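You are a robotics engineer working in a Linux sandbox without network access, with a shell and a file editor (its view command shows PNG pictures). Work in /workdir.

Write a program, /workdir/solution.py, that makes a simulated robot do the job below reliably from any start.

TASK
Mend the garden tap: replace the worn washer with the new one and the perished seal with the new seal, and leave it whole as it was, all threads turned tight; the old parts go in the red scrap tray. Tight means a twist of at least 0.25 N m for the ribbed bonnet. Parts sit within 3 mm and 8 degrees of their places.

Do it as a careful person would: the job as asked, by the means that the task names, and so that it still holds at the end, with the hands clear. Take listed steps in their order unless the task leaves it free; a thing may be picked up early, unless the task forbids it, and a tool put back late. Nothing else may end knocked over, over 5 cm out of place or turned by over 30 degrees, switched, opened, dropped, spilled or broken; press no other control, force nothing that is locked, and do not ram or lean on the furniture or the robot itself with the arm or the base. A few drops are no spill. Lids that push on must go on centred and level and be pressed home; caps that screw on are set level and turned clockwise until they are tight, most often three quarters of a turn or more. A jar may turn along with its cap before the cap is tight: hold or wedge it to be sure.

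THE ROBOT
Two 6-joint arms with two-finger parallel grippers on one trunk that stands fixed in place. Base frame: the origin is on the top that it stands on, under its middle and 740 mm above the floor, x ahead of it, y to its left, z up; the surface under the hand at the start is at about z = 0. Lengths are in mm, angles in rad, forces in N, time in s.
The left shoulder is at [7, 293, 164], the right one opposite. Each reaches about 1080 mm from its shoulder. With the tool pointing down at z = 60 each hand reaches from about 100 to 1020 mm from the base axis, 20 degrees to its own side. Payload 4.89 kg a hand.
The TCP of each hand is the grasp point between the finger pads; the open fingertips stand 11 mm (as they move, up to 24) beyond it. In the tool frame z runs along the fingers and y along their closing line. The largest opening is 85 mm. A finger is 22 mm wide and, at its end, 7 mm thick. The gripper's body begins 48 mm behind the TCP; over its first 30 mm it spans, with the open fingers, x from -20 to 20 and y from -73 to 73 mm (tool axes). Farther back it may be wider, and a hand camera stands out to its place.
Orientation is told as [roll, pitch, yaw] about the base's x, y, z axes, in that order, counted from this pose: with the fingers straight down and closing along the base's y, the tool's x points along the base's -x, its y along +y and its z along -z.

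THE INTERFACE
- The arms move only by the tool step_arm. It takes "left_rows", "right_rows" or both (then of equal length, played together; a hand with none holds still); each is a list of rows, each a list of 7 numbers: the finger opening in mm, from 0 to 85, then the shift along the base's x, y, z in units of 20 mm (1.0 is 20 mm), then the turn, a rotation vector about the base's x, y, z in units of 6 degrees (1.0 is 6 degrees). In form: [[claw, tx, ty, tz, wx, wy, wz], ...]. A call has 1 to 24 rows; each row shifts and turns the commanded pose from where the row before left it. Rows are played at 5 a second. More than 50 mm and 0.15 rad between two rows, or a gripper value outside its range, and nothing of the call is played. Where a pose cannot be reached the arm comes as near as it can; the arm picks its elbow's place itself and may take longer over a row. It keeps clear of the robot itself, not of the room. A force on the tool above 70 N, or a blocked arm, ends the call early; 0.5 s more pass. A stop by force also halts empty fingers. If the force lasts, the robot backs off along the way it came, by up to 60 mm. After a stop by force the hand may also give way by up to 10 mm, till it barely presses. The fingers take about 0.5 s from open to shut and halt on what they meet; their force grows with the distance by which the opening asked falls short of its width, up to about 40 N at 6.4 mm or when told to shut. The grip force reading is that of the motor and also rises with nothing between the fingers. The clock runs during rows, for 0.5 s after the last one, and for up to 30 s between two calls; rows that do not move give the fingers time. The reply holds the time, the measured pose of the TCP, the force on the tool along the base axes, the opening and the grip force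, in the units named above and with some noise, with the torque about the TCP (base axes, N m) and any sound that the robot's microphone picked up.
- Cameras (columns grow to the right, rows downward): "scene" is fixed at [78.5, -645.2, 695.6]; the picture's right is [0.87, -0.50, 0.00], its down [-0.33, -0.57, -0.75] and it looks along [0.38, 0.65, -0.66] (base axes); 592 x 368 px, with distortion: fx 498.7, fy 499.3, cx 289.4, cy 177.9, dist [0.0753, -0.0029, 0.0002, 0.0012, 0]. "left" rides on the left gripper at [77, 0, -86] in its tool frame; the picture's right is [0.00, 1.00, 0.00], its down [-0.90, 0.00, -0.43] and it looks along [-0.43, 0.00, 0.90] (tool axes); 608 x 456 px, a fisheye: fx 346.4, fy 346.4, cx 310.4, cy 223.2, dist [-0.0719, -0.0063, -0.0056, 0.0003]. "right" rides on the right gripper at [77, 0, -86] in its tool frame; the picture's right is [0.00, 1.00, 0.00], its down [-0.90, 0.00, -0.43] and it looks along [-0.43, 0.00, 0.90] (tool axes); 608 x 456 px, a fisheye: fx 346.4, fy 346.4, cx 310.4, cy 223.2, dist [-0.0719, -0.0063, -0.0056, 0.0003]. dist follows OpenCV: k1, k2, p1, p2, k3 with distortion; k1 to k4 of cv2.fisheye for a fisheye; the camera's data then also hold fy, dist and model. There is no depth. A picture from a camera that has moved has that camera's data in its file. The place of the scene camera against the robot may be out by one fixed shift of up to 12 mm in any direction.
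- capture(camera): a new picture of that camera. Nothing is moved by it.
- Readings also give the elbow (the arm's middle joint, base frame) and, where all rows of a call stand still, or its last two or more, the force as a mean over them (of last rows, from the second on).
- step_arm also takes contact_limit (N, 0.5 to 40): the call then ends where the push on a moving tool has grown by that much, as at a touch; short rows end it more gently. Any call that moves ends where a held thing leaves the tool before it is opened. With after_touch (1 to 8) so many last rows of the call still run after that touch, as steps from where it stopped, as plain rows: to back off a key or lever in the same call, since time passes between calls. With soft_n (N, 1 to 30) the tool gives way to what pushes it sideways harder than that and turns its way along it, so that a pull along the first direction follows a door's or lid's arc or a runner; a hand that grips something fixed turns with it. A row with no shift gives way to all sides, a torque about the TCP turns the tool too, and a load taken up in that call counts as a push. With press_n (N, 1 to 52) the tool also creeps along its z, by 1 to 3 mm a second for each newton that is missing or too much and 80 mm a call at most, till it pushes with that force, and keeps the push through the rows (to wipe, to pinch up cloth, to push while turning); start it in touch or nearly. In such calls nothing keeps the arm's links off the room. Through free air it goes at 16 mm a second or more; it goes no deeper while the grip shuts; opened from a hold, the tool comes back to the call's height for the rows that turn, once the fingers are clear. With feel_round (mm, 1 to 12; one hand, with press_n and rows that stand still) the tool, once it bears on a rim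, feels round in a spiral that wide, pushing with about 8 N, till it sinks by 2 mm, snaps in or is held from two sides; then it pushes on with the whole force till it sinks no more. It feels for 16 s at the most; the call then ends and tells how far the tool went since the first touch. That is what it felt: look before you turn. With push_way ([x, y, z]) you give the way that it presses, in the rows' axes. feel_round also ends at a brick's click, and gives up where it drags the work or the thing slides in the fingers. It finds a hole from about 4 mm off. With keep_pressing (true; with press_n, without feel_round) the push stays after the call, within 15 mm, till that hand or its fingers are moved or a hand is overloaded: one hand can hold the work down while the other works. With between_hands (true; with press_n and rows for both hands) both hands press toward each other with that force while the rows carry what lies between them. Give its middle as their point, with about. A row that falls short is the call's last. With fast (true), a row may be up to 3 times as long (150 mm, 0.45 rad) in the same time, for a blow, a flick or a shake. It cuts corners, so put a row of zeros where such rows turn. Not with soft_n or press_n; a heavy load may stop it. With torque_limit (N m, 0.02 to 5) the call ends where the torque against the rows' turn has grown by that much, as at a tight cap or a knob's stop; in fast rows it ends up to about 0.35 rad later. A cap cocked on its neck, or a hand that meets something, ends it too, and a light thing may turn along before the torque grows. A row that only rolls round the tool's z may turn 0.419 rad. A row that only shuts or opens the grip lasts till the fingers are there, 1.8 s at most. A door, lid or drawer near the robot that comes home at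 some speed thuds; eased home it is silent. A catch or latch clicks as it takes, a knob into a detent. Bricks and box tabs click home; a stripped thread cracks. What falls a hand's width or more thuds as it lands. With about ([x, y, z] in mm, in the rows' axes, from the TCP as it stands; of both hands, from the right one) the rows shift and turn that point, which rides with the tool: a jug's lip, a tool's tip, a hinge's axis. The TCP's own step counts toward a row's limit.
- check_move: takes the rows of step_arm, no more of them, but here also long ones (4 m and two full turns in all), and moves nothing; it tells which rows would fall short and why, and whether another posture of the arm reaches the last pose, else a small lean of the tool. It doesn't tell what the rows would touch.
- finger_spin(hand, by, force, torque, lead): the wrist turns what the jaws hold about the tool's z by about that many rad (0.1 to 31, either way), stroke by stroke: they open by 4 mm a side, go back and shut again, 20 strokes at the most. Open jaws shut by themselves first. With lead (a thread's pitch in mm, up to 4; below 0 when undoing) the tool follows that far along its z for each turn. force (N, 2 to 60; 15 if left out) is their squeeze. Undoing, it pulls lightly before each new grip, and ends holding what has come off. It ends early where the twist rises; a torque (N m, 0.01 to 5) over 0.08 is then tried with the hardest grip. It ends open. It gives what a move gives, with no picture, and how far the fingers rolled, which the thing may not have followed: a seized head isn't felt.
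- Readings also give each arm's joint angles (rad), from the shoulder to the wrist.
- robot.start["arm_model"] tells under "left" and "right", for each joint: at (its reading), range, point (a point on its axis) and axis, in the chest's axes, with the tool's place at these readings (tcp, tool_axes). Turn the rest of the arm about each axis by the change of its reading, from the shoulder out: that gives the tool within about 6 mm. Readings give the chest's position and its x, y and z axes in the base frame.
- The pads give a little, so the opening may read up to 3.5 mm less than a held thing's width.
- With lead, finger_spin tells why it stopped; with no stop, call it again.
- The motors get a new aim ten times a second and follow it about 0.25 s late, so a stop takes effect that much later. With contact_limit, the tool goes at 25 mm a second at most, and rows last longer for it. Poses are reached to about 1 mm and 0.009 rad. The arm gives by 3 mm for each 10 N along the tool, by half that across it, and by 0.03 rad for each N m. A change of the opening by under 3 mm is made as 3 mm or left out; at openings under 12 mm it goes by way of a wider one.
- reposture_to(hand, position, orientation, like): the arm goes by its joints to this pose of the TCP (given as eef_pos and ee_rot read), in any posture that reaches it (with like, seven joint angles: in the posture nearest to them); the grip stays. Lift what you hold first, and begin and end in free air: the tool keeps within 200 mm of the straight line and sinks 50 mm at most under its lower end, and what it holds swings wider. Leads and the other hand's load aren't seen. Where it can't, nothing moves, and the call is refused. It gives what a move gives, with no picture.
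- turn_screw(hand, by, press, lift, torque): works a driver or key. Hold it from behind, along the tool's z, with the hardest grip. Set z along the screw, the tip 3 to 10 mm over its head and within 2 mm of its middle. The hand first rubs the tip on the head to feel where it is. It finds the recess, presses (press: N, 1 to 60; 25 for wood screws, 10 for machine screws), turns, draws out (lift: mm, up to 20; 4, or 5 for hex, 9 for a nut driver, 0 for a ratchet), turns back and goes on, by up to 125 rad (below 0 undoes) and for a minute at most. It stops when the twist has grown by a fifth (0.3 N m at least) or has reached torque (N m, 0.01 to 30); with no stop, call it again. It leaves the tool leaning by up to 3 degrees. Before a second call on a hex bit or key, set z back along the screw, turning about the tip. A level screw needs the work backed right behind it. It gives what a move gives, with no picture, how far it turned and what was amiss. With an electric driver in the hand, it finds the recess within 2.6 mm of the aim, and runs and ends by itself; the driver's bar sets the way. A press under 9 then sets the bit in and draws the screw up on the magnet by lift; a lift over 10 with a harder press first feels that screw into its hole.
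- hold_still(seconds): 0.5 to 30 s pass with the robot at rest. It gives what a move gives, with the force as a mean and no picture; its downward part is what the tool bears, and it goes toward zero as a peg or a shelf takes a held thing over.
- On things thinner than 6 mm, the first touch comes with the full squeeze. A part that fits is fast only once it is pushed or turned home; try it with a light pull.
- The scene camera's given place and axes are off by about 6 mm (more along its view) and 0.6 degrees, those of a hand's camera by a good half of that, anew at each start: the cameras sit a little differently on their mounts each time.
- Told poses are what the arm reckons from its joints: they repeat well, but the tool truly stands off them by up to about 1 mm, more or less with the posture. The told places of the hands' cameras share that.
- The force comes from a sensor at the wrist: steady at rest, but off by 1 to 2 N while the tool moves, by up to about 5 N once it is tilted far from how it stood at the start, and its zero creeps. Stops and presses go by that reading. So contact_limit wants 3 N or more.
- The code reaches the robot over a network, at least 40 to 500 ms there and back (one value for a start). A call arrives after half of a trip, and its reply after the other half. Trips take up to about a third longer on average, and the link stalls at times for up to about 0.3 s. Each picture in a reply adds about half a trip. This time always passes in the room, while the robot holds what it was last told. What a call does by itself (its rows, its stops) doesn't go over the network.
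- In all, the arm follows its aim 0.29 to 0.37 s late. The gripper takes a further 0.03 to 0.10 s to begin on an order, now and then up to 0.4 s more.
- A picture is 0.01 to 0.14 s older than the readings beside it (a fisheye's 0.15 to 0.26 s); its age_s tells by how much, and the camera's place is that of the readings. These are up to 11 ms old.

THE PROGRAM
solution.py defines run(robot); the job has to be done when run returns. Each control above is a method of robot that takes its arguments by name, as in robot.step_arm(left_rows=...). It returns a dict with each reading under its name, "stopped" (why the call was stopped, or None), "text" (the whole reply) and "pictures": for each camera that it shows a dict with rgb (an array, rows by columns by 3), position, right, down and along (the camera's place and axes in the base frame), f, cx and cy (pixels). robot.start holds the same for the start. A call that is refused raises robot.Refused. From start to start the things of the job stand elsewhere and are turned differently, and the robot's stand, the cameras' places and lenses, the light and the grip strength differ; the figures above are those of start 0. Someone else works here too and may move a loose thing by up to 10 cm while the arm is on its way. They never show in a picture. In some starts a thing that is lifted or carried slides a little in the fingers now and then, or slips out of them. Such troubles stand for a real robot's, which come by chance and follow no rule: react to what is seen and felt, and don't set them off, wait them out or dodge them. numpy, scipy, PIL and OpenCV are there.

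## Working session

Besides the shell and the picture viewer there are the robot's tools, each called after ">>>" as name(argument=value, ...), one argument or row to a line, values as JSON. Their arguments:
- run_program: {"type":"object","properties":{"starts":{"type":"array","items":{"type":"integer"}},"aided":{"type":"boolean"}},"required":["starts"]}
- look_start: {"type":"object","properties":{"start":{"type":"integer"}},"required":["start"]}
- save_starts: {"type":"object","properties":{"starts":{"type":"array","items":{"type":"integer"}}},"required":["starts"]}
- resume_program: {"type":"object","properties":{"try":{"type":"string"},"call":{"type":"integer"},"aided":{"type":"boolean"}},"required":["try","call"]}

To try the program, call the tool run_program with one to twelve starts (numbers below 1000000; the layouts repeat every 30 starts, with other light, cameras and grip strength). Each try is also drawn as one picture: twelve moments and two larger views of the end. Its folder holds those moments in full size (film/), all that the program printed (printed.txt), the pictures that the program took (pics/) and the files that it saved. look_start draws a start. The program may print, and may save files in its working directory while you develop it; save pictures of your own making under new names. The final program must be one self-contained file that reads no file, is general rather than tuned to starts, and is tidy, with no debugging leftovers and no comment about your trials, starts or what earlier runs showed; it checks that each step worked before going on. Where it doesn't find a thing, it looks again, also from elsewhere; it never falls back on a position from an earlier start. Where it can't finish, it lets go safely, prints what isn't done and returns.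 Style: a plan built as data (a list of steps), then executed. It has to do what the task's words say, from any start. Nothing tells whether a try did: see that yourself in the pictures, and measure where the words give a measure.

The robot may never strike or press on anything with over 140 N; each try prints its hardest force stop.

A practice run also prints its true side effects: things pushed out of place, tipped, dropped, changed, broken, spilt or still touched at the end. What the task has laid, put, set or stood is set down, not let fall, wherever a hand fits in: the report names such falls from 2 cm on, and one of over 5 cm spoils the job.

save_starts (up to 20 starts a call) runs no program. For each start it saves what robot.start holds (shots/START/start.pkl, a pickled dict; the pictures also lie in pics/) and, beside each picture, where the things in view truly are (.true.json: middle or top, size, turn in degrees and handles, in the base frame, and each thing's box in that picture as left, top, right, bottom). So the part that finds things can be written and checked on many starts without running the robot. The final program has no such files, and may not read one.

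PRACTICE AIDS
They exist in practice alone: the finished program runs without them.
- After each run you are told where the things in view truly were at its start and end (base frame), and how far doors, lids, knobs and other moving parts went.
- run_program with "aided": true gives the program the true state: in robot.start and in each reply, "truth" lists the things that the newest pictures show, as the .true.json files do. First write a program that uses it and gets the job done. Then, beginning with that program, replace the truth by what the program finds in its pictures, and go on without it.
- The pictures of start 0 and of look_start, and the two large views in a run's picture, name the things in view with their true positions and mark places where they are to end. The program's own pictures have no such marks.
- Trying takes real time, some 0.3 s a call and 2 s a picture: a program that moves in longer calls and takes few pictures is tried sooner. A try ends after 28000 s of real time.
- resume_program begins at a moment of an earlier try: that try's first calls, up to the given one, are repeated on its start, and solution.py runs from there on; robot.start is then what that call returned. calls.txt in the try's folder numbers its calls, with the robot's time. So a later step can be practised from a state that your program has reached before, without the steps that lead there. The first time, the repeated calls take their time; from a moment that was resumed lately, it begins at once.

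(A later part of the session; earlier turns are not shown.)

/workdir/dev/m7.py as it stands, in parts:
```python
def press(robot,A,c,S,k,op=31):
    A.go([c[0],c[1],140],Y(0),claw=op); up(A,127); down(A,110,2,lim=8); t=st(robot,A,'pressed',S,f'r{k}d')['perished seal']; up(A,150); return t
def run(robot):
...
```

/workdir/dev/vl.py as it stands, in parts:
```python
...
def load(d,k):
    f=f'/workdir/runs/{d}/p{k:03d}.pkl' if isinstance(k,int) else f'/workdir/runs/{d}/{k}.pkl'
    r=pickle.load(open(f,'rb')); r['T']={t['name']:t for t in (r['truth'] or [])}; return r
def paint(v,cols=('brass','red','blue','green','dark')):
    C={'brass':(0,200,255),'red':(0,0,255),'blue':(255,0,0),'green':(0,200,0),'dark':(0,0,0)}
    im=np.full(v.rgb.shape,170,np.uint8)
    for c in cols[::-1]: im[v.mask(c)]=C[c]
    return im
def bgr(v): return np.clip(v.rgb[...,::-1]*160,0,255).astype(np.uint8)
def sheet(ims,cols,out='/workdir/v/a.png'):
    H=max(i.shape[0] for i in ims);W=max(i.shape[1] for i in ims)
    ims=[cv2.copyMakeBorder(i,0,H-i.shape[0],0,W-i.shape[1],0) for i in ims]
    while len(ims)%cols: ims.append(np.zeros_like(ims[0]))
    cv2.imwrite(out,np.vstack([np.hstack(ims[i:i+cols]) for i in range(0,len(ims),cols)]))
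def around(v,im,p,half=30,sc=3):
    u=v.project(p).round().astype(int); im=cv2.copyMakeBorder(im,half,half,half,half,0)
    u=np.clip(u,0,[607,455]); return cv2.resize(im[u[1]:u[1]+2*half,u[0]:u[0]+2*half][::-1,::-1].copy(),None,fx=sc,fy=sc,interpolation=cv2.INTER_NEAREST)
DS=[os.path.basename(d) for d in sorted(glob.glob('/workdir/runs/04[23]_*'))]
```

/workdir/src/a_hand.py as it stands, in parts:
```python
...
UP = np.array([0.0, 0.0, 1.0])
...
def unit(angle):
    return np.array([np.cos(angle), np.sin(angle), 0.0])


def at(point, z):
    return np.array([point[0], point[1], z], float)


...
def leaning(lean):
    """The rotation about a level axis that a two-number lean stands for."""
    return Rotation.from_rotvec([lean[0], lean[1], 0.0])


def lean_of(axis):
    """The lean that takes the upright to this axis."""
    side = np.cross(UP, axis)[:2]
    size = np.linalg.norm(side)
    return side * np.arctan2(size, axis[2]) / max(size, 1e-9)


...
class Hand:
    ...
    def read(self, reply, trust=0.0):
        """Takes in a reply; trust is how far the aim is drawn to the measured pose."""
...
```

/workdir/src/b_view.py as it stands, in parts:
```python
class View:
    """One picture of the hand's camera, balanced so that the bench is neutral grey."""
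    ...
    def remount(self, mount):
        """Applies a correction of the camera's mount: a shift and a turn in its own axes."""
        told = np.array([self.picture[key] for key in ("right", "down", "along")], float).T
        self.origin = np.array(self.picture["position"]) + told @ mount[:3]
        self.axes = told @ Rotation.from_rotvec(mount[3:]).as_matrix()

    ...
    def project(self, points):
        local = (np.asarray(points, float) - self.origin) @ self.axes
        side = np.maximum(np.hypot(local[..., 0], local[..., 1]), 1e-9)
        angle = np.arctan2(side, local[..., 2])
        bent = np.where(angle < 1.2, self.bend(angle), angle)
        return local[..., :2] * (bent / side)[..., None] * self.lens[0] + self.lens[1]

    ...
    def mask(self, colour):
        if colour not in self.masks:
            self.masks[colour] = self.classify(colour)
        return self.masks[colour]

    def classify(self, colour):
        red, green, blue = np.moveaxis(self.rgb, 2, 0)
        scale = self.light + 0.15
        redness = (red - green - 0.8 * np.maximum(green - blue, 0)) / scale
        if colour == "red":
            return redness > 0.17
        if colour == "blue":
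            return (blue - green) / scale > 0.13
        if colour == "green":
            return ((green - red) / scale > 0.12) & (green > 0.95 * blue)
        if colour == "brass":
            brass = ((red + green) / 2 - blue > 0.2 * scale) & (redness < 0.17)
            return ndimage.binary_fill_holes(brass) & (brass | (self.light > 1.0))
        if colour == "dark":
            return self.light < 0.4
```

View /workdir/v/a.png

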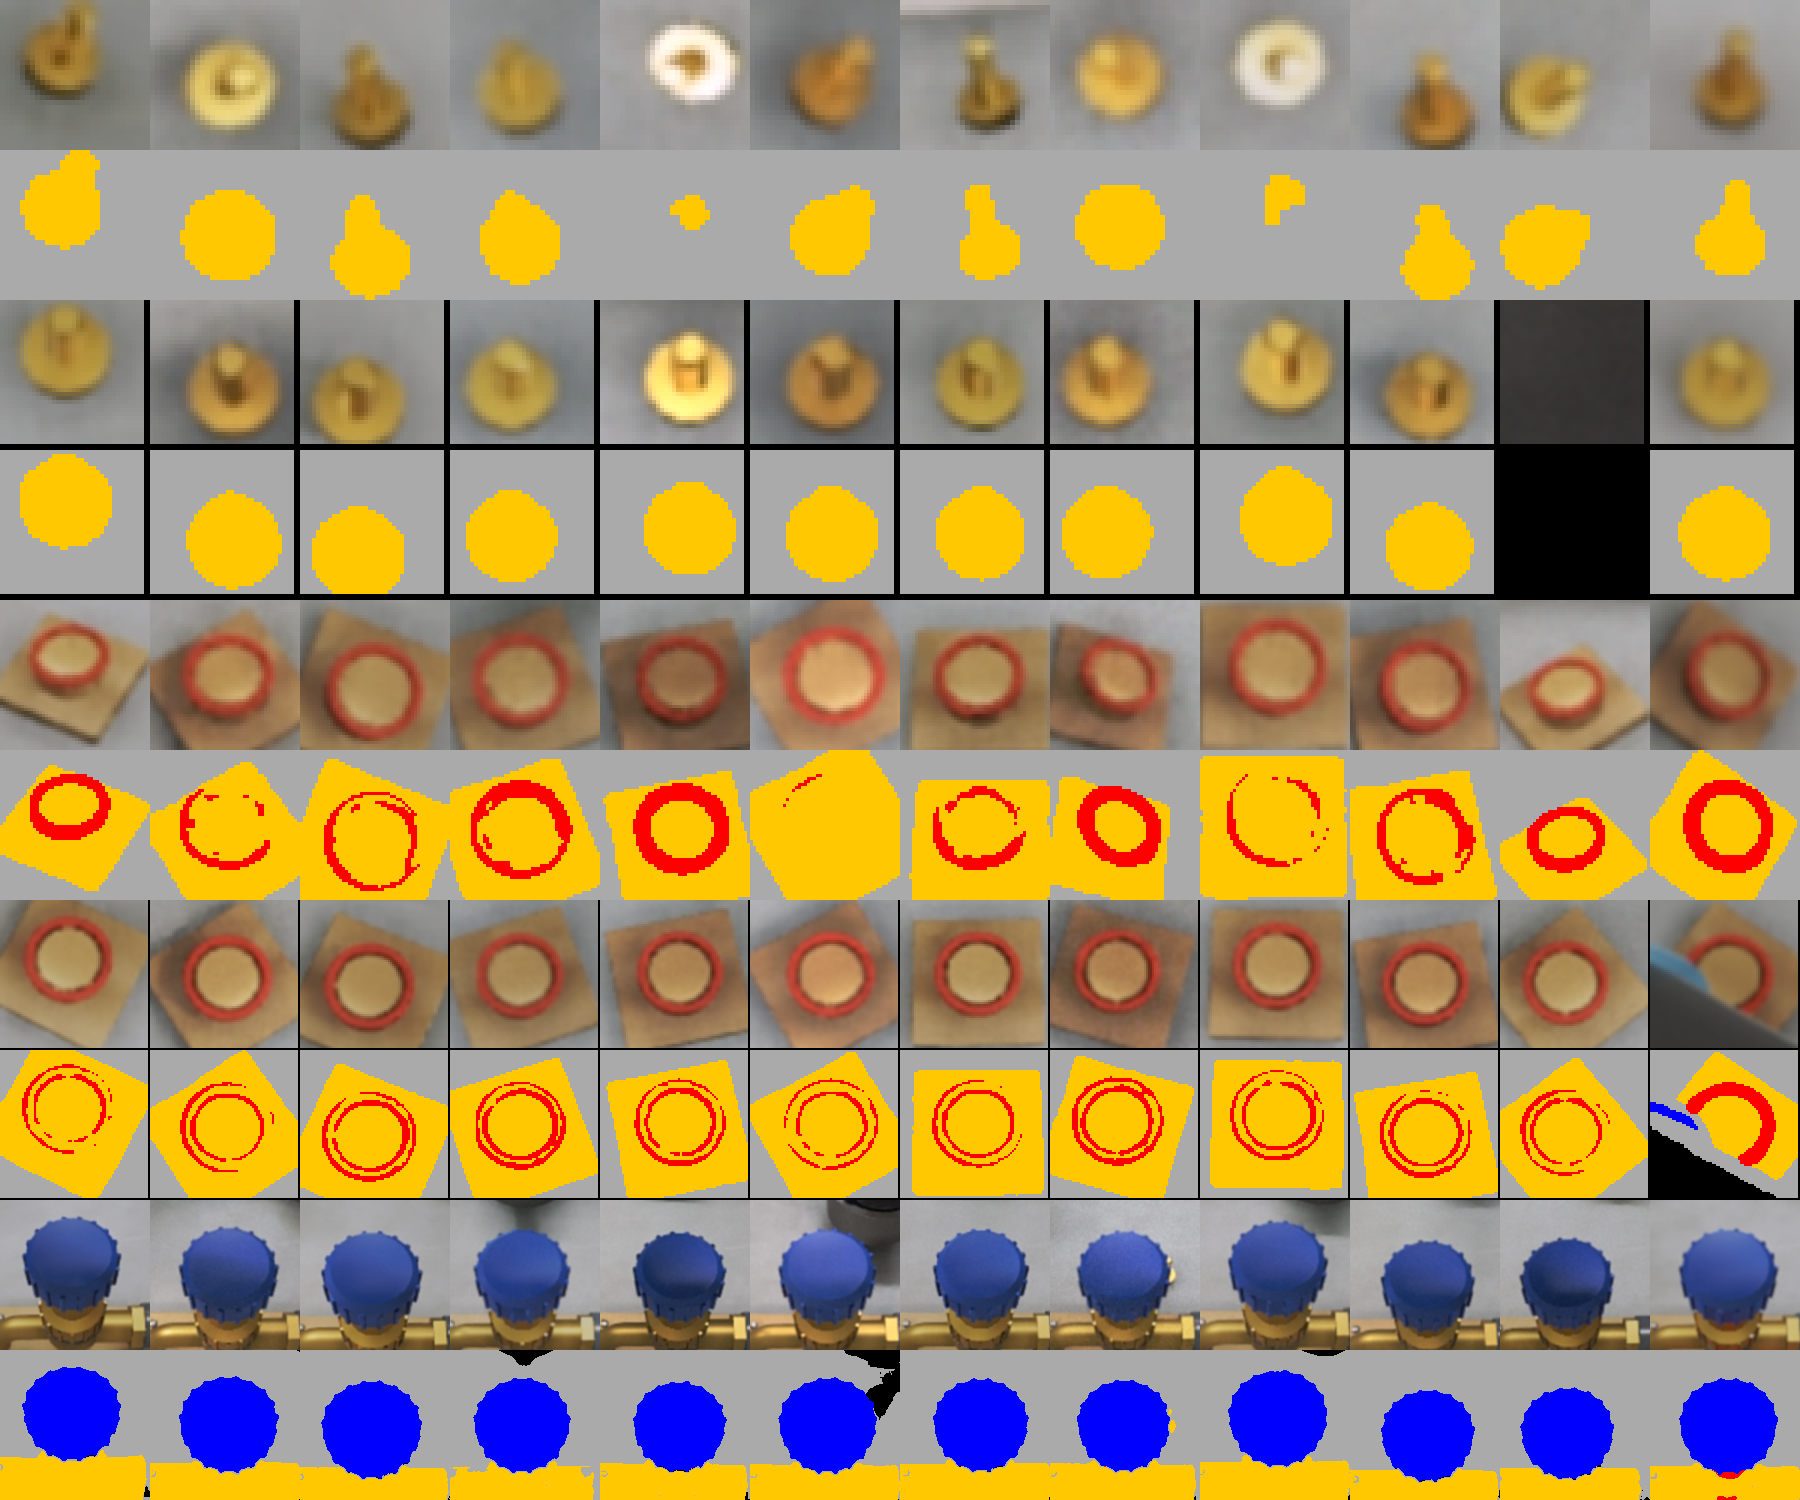

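```bash
cd /workdir; python - <<'EOF'
s=open('src/b_view.py').read()
s=s.replace('''            brass = ((red + green) / 2 - blue > 0.2 * scale) & (redness < 0.17)
            return ndimage.binary_fill_holes(brass) & (brass | (self.light > 1.0))
''','''            around = cv2.medianBlur(np.uint8(np.clip(self.light * 100, 0, 255)), 61) / 100
            glare = (self.light > 1.2 * np.maximum(around, 0.8)) & (red > 1.02 * blue)
            yellow = (red + green) / 2 - blue > 0.2 * scale
            return (ndimage.binary_fill_holes(yellow) & (self.light > 1.0) | yellow | glare) & (redness < 0.17)
''')
s+='''

class Lathe:
    """A turned part, given by its outline: (radius, height over its foot)."""

    def __init__(self, colour, outline):
        self.colour, self.outline = colour, np.array(outline, float)
        self.radius, self.height = self.outline.max(axis=0)

    def pieces(self, foot, axis, eye):
        """Point sets whose convex hulls make up the part."""
        rim = leaning(lean_of(axis)).apply([unit(a) for a in np.arange(32) * np.pi / 16])
        circles = foot + self.outline[:, None, :1] * rim + self.outline[:, None, 1:] * axis
        return np.concatenate([circles[:-1], circles[1:]], axis=1)


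class Ring:
    """A round seal; its foot is its centre."""

    def __init__(self, colour, radius=16.7, cord=2.1):
        self.colour, self.middle, self.cord = colour, radius, cord
        self.radius, self.height = radius + cord, 0.0

    def pieces(self, foot, axis, eye):
        line = foot + self.middle * leaning(lean_of(axis)).apply([unit(a) for a in np.arange(25) * np.pi / 12])
        sight = (eye - foot) / np.linalg.norm(eye - foot)
        disc = self.cord * leaning(lean_of(sight)).apply([unit(a) for a in np.arange(12) * np.pi / 6])
        circles = line[:, None] + disc
        return np.concatenate([circles[:-1], circles[1:]], axis=1)


LEVEL = (np.array([1.0, 0.0, 0.0]), np.array([0.0, 1.0, 0.0]))


def draw(view, pieces, box):
    """How much of each pixel in the box the pieces cover."""
    left, top, right, bottom = box
    fine = np.zeros((3 * (bottom - top), 3 * (right - left)), np.uint8)
    for piece in pieces:
        corners = ((view.project(piece) - [left, top]) * 3 + 1) * 16
        cv2.fillConvexPoly(fine, cv2.convexHull(np.int32(np.round(corners))), 255, shift=4)
    return cv2.resize(fine, (right - left, bottom - top), interpolation=cv2.INTER_AREA) / np.float32(255)


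def grow(mask, pixels):
    return cv2.dilate(np.uint8(mask), cv2.getStructuringElement(cv2.MORPH_ELLIPSE, (2 * pixels + 1,) * 2)) > 0


class Fit:
    """The pose in which a shape covers the pixels of its colour best.

    The shape may shift along `shifts` and tilt about `tilts`; `hidden` are pieces that may cover it.
    `score` is the share of its pixels that have its colour, `alone` the share of its surroundings that do not."""

    def __init__(self, view, shape, foot, axis=UP, shifts=LEVEL, tilts=(), hidden=(), blurs=(3.0, 1.2)):
        self.view, self.shape = view, shape
        self.foot, self.axis = np.array(foot, float), np.array(axis, float)
        self.score = self.alone = self.seen = 0.0
        pixels = view.project(shape.pieces(self.foot, self.axis, view.origin)).reshape(-1, 2)
        margin = 8 + 4 * blurs[0]
        low = np.maximum(pixels.min(axis=0) - margin, 0).astype(int)
        high = np.minimum(pixels.max(axis=0) + margin, view.light.shape[::-1]).astype(int)
        if np.any(high - low < 2 * margin):
            return
        self.box = (*low, *high)
        window = np.s_[low[1]:high[1], low[0]:high[0]]
        self.colour = view.mask(shape.colour)[window]
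        self.known = self.colour | ~grow(view.mask("dark")[window], 1)
        if len(hidden):
            self.known &= draw(view, hidden, self.box) == 0
        if len(shifts) + len(tilts):
            for blur in blurs:
                self.descend(shifts, tilts, blur)
        self.judge()

    def cover(self, foot, axis):
        return draw(self.view, self.shape.pieces(foot, axis, self.view.origin), self.box)

    def moved(self, shifts, tilts, step):
        """Foot and axis after a step, all of whose numbers are in mm."""
        half = self.shape.height / 2
        turn = sum((s * t for s, t in zip(step[len(shifts):], tilts)), np.zeros(3))
        axis = Rotation.from_rotvec(turn / max(half, self.shape.radius)).apply(self.axis)
        return self.foot + half * (self.axis - axis) + sum(s * d for s, d in zip(step, shifts)), axis

    def descend(self, shifts, tilts, blur):
        count = len(shifts) + len(tilts)
        pixel = np.linalg.norm(self.foot - self.view.origin) / self.view.lens[0][0]
        for _ in range(12):
            cover = self.cover(self.foot, self.axis)
            foreign = self.colour & ~grow(cover > 0.5, int(3 * blur + 1))
            weight = self.known & ~grow(foreign, int(3 * blur + 2))

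            def smooth(image):
                return cv2.GaussianBlur(image * weight, (0, 0), blur).ravel()

            slopes = np.array([smooth(self.cover(*self.moved(shifts, tilts, nudge)) - self.cover(*self.moved(shifts, tilts, -nudge)))
                               for nudge in np.eye(count) * pixel / 2], float)
            normal = slopes @ slopes.T
            damping = 1e-3 * np.trace(normal) / count + 0.05
            step = np.linalg.solve(normal + damping * np.eye(count), slopes @ smooth(self.colour - cover))
            step *= min(1.0, 3 * blur / max(np.abs(step).max(), 1e-9))
            self.foot, self.axis = self.moved(shifts, tilts, step * pixel)
            if np.abs(step).max() < 0.04 * blur:
                break

    def judge(self):
        inside = self.cover(self.foot, self.axis) > 0.5
        band = grow(inside, 6) & ~grow(inside, 3) & self.known
        self.seen = (inside & self.known).sum() / max(inside.sum(), 1)
        if self.seen > 0.2:
            self.score = grow(self.colour, 1)[inside & self.known].mean()
            self.alone = 1 - self.colour[band].mean() if band.any() else 0.0

    @property
    def middle(self):
        return self.foot + self.axis * self.shape.height / 2

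    @property
    def tilt(self):
        return np.linalg.norm(lean_of(self.axis))


def calibrate(fits, mount):
    """The camera's mount and the place of a part that was fitted in several views."""
    pixels = [fit.view.project(fit.middle) for fit in fits]
    z = fits[0].middle[2]

    def misfit(values):
        errors = [values[:3] / 3.0, values[3:6] / 0.006]
        for fit, pixel in zip(fits, pixels):
            fit.view.remount(values[:6])
            errors.append((fit.view.project(at(values[6:], z)) - pixel) / 0.4)
        return np.concatenate(errors)

    guess = np.concatenate([mount, np.median([fit.foot[:2] for fit in fits], axis=0)])
    best = least_squares(misfit, guess, x_scale=[1, 1, 1, 0.003, 0.003, 0.003, 1, 1], loss="soft_l1", f_scale=2.0).x
    misfit(best)
    return best[:6], at(best[6:], 0.0)
'''
open('src/b_view.py','w').write(s)
EOF
cat > dev/t2.py <<'EOF'
exec(open('/workdir/dev/vl.py').read())
import time
WHEEL=Lathe('blue',[(9,0),(9,6),(20.3,6),(20.3,20),(18.5,22.5)])
WASH=Lathe('brass',[(9.5,2),(9.5,6),(4,6),(4,33)]); RING=Ring('red')
M={}
for d in DS:
    t0=time.time()
    R=[load(d,k) for k in range(1,11)]; c=np.array(R[5]['T']['blue handwheel']['centre'],float); mount=np.zeros(6)
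    V=[View(r['pic'],mount) for r in R]; foot=at(c,140.5)
    for it in range(2):
        F=[Fit(v,WHEEL,foot,blurs=(5,1.2) if it==0 else (1.2,)) for v in V]; F=[f for f in F if f.score>0.9 and f.seen>0.9]
        mount,tap=calibrate(F,mount); foot=at(tap,140.5)
        for v in V: v.remount(mount)
    F=[Fit(v,WHEEL,foot,blurs=(1.2,)) for v in V]
    print(d,'mount',mount[:3],np.degrees(mount[3:]),'tap err',(tap-c)[:2],'res',np.array([np.linalg.norm((f.foot-tap)[:2]) for f in F]).round(1),'%.1fs'%(time.time()-t0))
    n=len(glob.glob(f'/workdir/runs/{d}/p*.pkl')); T={**R[0]['T'],**R[1]['T']}; out=[]
    for k,name,S,z in [(1,'new washer',WASH,0),(2,'new washer',WASH,0),(11,'new washer',WASH,0),(n-2,'new washer',WASH,0),(2,'new seal',RING,21),(n-1,'new seal',RING,21)]:
        v=View(load(d,k)['pic'],mount); p=at(T[name]['centre'],z); f=Fit(v,S,p+[2,-2,0]); out.append(f'{(f.foot-p)[:2].round(1)} {f.score:.2f} {f.alone:.2f}')
    print('     ',' | '.join(out)); M[d]=(mount,tap)
pickle.dump(M,open('/workdir/dev/mounts.pkl','wb'))
EOF
python dev/t2.py
```

```text
042_start31 mount [-1.39 -2.76  3.38] [ 0.7  -0.06  0.1 ] tap err [0.25 0.5 ] res [0.1 0.2 0.4 0.4 0.4 0.3 0.2 0.2 0.2 0.2] 0.9s
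      [ 0.3 -0.2] 1.00 1.00 | [ 0.2 -0. ] 1.00 1.00 | [ 0.6 -0.3] 1.00 1.00 | [0.8 0.3] 1.00 1.00 | [-0.   0.4] 1.00 1.00 | [0.5 0.3] 1.00 1.00
043_start33 mount [1.21 1.51 4.45] [0.22 0.12 0.27] tap err [-0.43  0.58] res [0.7 0.2 0.4 0.5 0.5 0.3 0.2 0.2 0.1 0.4] 0.8s
      [ 2. -2.] 0.00 0.00 | [-1.4 -0.1] 1.00 1.00 | [-1.  -0.4] 1.00 1.00 | [-1.  -0.4] 1.00 1.00 | [-1.1 -0.1] 1.00 1.00 | [-0.4 -0.1] 1.00 1.00
043_start35 mount [-2.45  2.23  7.27] [-0.35  0.23 -0.34] tap err [-0.35  0.42] res [0.4 0.2 0.2 0.1 0.3 0.1 0.1 0.1 0.1 0.2] 1.0s
      [-0.5  0.6] 1.00 1.00 | [-0.4  0.6] 1.00 1.00 | [-0.1  0.7] 1.00 1.00 | [-0.1  0.7] 1.00 1.00 | [-0.5 -0.2] 1.00 1.00 | [-0.1  0.1] 1.00 1.00
043_start36 mount [-1.67  0.64  0.61] [-0.14  0.07 -0.33] tap err [-0.1   0.29] res [0.6 0.4 0.2 0.4 0.6 0.6 0.2 0.1 0.2 0.3] 0.8s
      [0.7 0.5] 0.90 1.00 | [-0.4  0.2] 1.00 1.00 | [0.2 0. ] 1.00 1.00 | [0.6 0.4] 1.00 1.00 | [-0.1  0.2] 1.00 1.00 | [ 0.4 -0.4] 1.00 1.00
043_start38 mount [ 2.8   0.85 -4.98] [-0.08  0.12 -0.53] tap err [-0.15 -0.63] res [0.8 0.6 0.4 0.2 0.4 0.1 0.1 0.2 0.3 0.3] 0.9s
      [ 2. -2.] 0.00 0.00 | [-1.  -0.6] 0.99 1.00 | [ 0.5 -1.3] 1.00 1.00 | [ 0.9 -1.1] 1.00 1.00 | [-0.6 -0.5] 1.00 1.00 | [ 0.4 -0.4] 1.00 1.00
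043_start39 mount [0.61 1.42 3.29] [ 0.32  0.35 -0.04] tap err [ 0.07 -0.32] res [1.4 0.4 0.3 0.9 0.2 0.4 0.2 0.1 0.1 0.2] 0.7s
      [-1.2  0. ] 1.00 1.00 | [-1.1 -0.3] 1.00 1.00 | [-0.1  0.1] 1.00 1.00 | [-0.1  0.1] 1.00 1.00 | [-1. -1.] 1.00 1.00 | [-0.1 -0.8] 1.00 1.00
043_start44 mount [ 2.1   0.21 -0.69] [-0.09  0.16  0.1 ] tap err [-0.15  0.58] res [1.  0.6 0.3 0.5 0.3 0.  0.2 0.  0.  0.2] 0.7s
      [-0.8  0.7] 1.00 1.00 | [-1.  -0.2] 1.00 1.00 | [0.1 0.6] 1.00 1.00 | [0.3 0.7] 1.00 1.00 | [-0.5  0.8] 1.00 1.00 | [0.1 1.1] 1.00 1.00
043_start45 mount [-2.54  1.49 -5.23] [ 0.19  0.26 -0.49] tap err [-0.56  1.23] res [0.3 0.  1.  0.8 0.3 0.1 0.  0.1 0.1 0.4] 0.7s
      [-0.7  2.2] 1.00 1.00 | [-1.2  1.7] 1.00 1.00 | [-1.3  1.5] 1.00 1.00 | [-1.3  1.5] 1.00 1.00 | [0.1 0.6] 1.00 1.00 | [0.2 0.8] 1.00 1.00
043_start47 mount [ 2.14 -2.5   5.35] [ 0.3  -0.18  0.02] tap err [ 0.62 -0.46] res [0.9 0.7 0.1 0.5 0.2 0.1 0.2 0.1 0.5 0.7] 1.0s
      [ 2. -2.] 0.00 0.00 | [-0.8 -1.1] 1.00 1.00 | [-0.  -1.4] 1.00 1.00 | [-0.  -1.4] 1.00 1.00 | [-0.9 -0.7] 1.00 1.00 | [ 0.7 -0.6] 1.00 1.00
043_start50 mount [ 1.08  4.43 -4.77] [-0.24  0.08  0.04] tap err [0.27 0.2 ] res [0.4 0.6 0.6 0.3 0.4 0.2 0.2 0.2 0.1 1. ] 0.9s
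      [-0.4 -0.7] 1.00 1.00 | [-0.3 -0.9] 1.00 1.00 | [ 0.6 -0.6] 1.00 1.00 | [ 0.6 -0.3] 1.00 1.00 | [-0.3 -0.7] 1.00 1.00 | [-0.1 -0.1] 1.00 1.00
043_start58 mount [-2.84  4.65 -3.44] [ 0.03 -0.14  0.03] tap err [-0.41 -0.18] res [0.7 0.3 0.3 0.3 0.1 0.1 0.1 0.1 0.2 0.4] 0.8s
      [-1.2 -0.4] 0.85 1.00 | [-1.1  0. ] 1.00 1.00 | [ 2. -2.] 0.00 0.00 | [ 2. -2.] 0.00 0.00 | [-1.9 -0.7] 1.00 1.00 | [-0.5 -0.3] 1.00 1.00
043_start59 mount [1.53 1.72 4.18] [ 0.22  0.04 -0.2 ] tap err [-0.08  0.06] res [0.6 0.1 0.6 0.6 0.4 0.  0.3 0.1 0.2 0.1] 0.8s
      [-0.3  0.6] 1.00 1.00 | [-0.8 -0.2] 0.99 1.00 | [-0.  -0.1] 1.00 1.00 | [0.6 0. ] 1.00 1.00 | [-0.2  0.1] 1.00 1.00 | [ 0.6 -0.5] 0.69 1.00
```

```bash
cd /workdir; cat > dev/t3.py <<'EOF'
exec(open('/workdir/dev/vl.py').read())
WHEEL=Lathe('blue',[(9,0),(9,7),(20.3,7),(20.3,20),(18.5,22.5)])
WASH=Lathe('brass',[(9.5,2),(9.5,6),(4,6),(4,33)]); RING=Ring('red')
BONNET=Lathe('brass',[(19,0),(19,14),(17,15),(12,22),(12,37)])
SPINDLE=Lathe('brass',[(10,0),(10,8),(6.5,8),(6.5,45),(5,45),(5,60)])
R=[load('040_start0',f'v{k}') for k in range(8)]; V=[View(r['pic'],np.zeros(6)) for r in R]; T={}
for r in R: T.update(r['T'])
obs=[]
for v in V:
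    for n,S,z in (('blue handwheel',WHEEL,0),('new seal',RING,21),('new washer',WASH,0)):
        f=Fit(v,S,at(T[n]['centre'],z),blurs=(5,1.2))
        if f.score>0.95 and f.seen>0.9 and f.alone>0.9: obs.append((v,at(T[n]['centre'],f.middle[2]),v.project(f.middle)))
def mis(m):
    e=[m[:3]/3,m[3:]/.006]
    for v,p,u in obs: v.remount(m); e.append((v.project(p)-u)/1.0)
    return np.concatenate(e)
mount=least_squares(mis,np.zeros(6),x_scale=[1,1,1,.003,.003,.003],loss='soft_l1').x; print(len(obs),mount[:3],np.degrees(mount[3:]),np.abs(mis(mount)[6:]).mean()); np.save('/workdir/dev/mount0.npy',mount)
for v in V: v.remount(mount)
def ov(v,f,half,sc):
    im=cv2.resize(bgr(v),None,fx=sc,fy=sc,interpolation=cv2.INTER_CUBIC); m=np.zeros(im.shape[:2],np.uint8)
    for p in f.shape.pieces(f.foot,f.axis,v.origin): cv2.fillConvexPoly(m,cv2.convexHull(np.int32((v.project(p)+.5)*sc-.5)),255)
    cv2.drawContours(im,cv2.findContours(m,cv2.RETR_LIST,cv2.CHAIN_APPROX_NONE)[0],-1,(0,255,0),1)
    u=((v.project(f.middle)+.5)*sc).astype(int); h=half*sc; im=cv2.copyMakeBorder(im,h,h,h,h,0)
    return im[u[1]:u[1]+2*h,u[0]:u[0]+2*h][::-1,::-1].copy()
if __name__=='__main__':
  ims=[]
  for k,n,S,half,sc in [(3,'blue handwheel',WHEEL,60,3),(3,'ribbed bonnet',BONNET,60,3),(3,'brass spindle',SPINDLE,90,2),(2,'brass spindle',SPINDLE,60,3),(5,'new washer',WASH,45,4)]:
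    f=Fit(V[k],S,at(T[n]['centre'],0)); print(n,f.foot-at(T[n]['centre'],0),f.score,f.alone); ims.append(ov(V[k],f,half,sc))
  for d,k,n,S,h in [('036_start0','i0','new washer',WASH,44),('036_start0','j0','brass spindle',SPINDLE,55.5),('036_start0','k0','ribbed bonnet',BONNET,24.5),('038_start0','l1','blue handwheel',WHEEL,23),('037_start0','l0','blue handwheel',WHEEL,23)]:
    r=load(d,k); v=View(r['pic'],mount); X=r['rot'][:,0]; foot=r['pos']-[0,0,h]
    f=Fit(v,S,foot,shifts=()); ims.append(ov(v,f,90,2)); f=Fit(v,S,foot,shifts=(X,r['rot'][:,1])); print(n,f.foot-foot,f.score,f.alone,f.seen,r['T'][n]['centre'],r['pos'])
  sheet(ims,5)
EOF
python dev/t3.py
```

```text
15 [-0.56  1.23  2.95] [0.6  0.15 0.08] 0.7941410796109949
blue handwheel [-3.24  0.89  0.  ] 0.9998230401698814 1.0
ribbed bonnet [2.64 1.03 0.  ] 0.9341421143847487 0.5540983606557377
brass spindle [5.59 0.07 0.  ] 0.9490114464099896 0.7185770750988143
brass spindle [ 0.65 -0.08  0.  ] 0.9534976949288435 0.7262044653349001
new washer [3.58 0.02 0.  ] 1.0 0.6534839924670433
new washer [-6.06  0.75 -0.03] 0.9963082602676512 0.5228519195612431 0.9240938166311301 [268.0, -50.0, 128.0] [268.5 -50.  156.1]
brass spindle [ 1.41 -2.81  0.  ] 0.9976501305483029 0.4055793991416309 0.9195678271308524 [267.0, -51.0, 157.0] [266.6 -50.4 182.2]
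ribbed bonnet [-0.56 -0.61 -0.  ] 0.9996501355724656 0.7937937937937938 0.9914151925078044 [269.0, -50.0, 179.0] [268.6 -50.4 185.5]
blue handwheel [ 0.67  0.13 -0.  ] 0.9920043122810169 0.8987043580683156 0.9931299072091363 [268.0, -51.0, 153.0] [268.3 -50.  164.5]
blue handwheel [ 1.08 -0.62  0.  ] 0.9960213400849987 0.8930741190765492 0.9966654650324441 [268.0, -51.0, 174.0] [268.2 -50.5 185. ]
```

View /workdir/v/a.png

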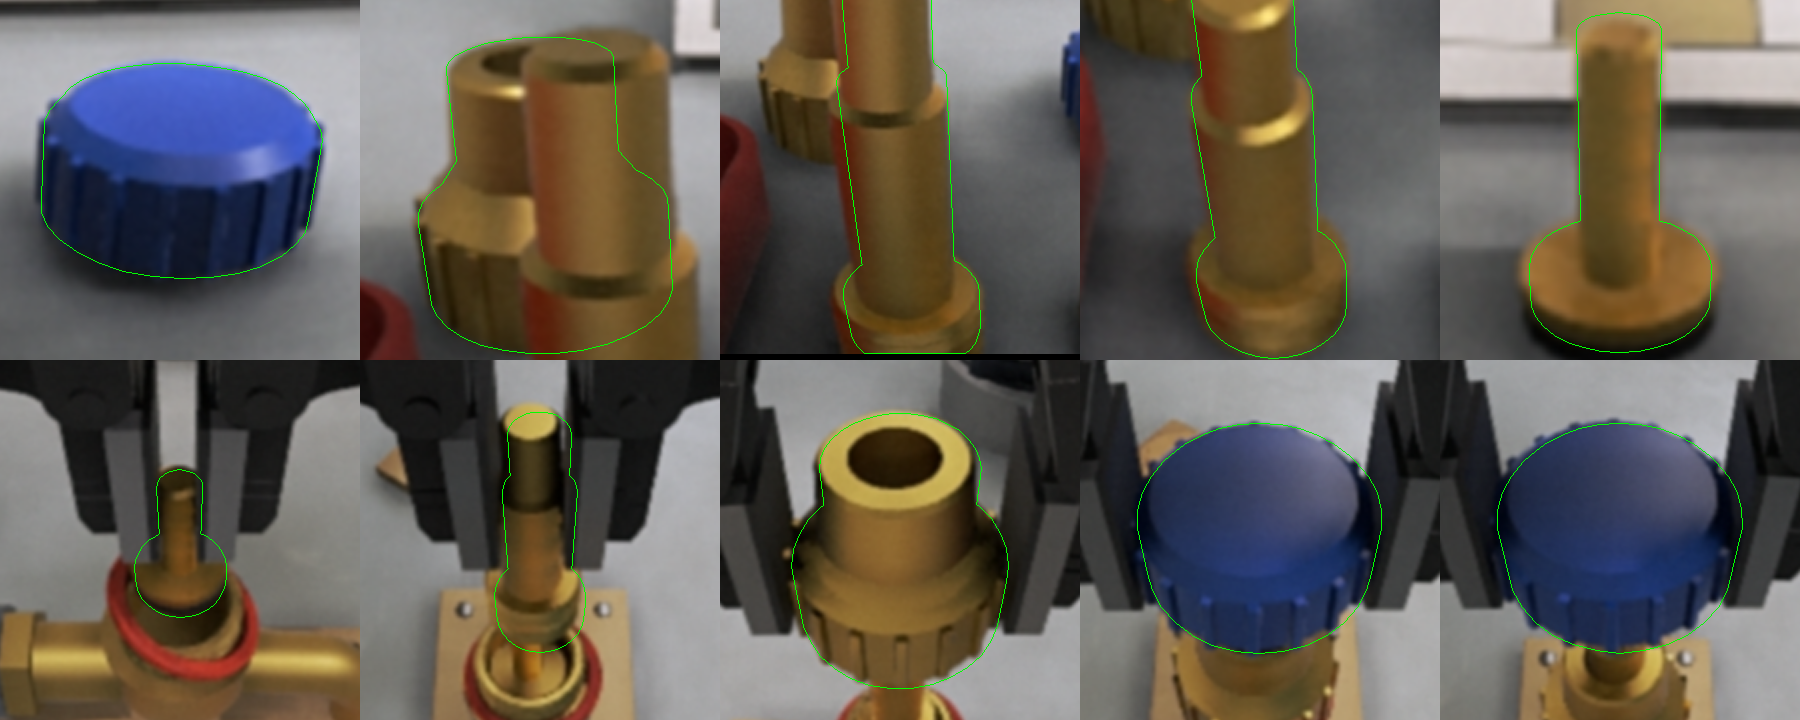

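```bash
cd /workdir; ls runs/032_start0 runs/029_start0 runs/033_start0 | grep pkl | tr '\n' ' '; cat > dev/t4.py <<'EOF'
exec(open('/workdir/dev/vl.py').read())
mount=np.load('/workdir/dev/mount0.npy'); ims=[]
import itertools
L=[('036_start0','t1','perished seal'),('036_start0','k0','perished seal'),('040_start0','v1','perished seal'),('040_start0','v0','perished seal')]+[('032_start0',k,'perished seal') for k in ('p0b','w0a','w0c')]+[('036_start0',k,'new seal') for k in ('b2','b3','b5','h0','h4','i2','s03','r0d')]+[('036_start0','b3','worn washer'),('036_start0','k0','worn washer'),('036_start0','t1','worn washer')]
for d,k,n in L:
    try: r=load(d,k); p=np.array(r['T'][n]['centre'],float)
    except Exception as e: print(d,k,repr(e)); continue
    v=View(r['pic'],mount); ims+= [around(v,bgr(v),p,55,2),around(v,paint(v),p,55,2)]
sheet(ims,8)
EOF
python dev/t4.py
```

```text
left.pkl p0a.pkl p0b.pkl r0a.pkl r0b.pkl r0c.pkl r0d.pkl w0a.pkl w0b.pkl w0c.pkl left.pkl p0a.pkl p0b.pkl r0a.pkl r0c.pkl r0d.pkl r9d.pkl tmp.pkl w0a.pkl w0b.pkl w0c.pkl b0.pkl b1.pkl b2.pkl b3.pkl b4.pkl b5.pkl p9a.pkl p9b.pkl r9d.pkl r9n.pkl t0.pkl t1.pkl tmp.pkl w9a.pkl w9b.pkl w9c.pkl 
```

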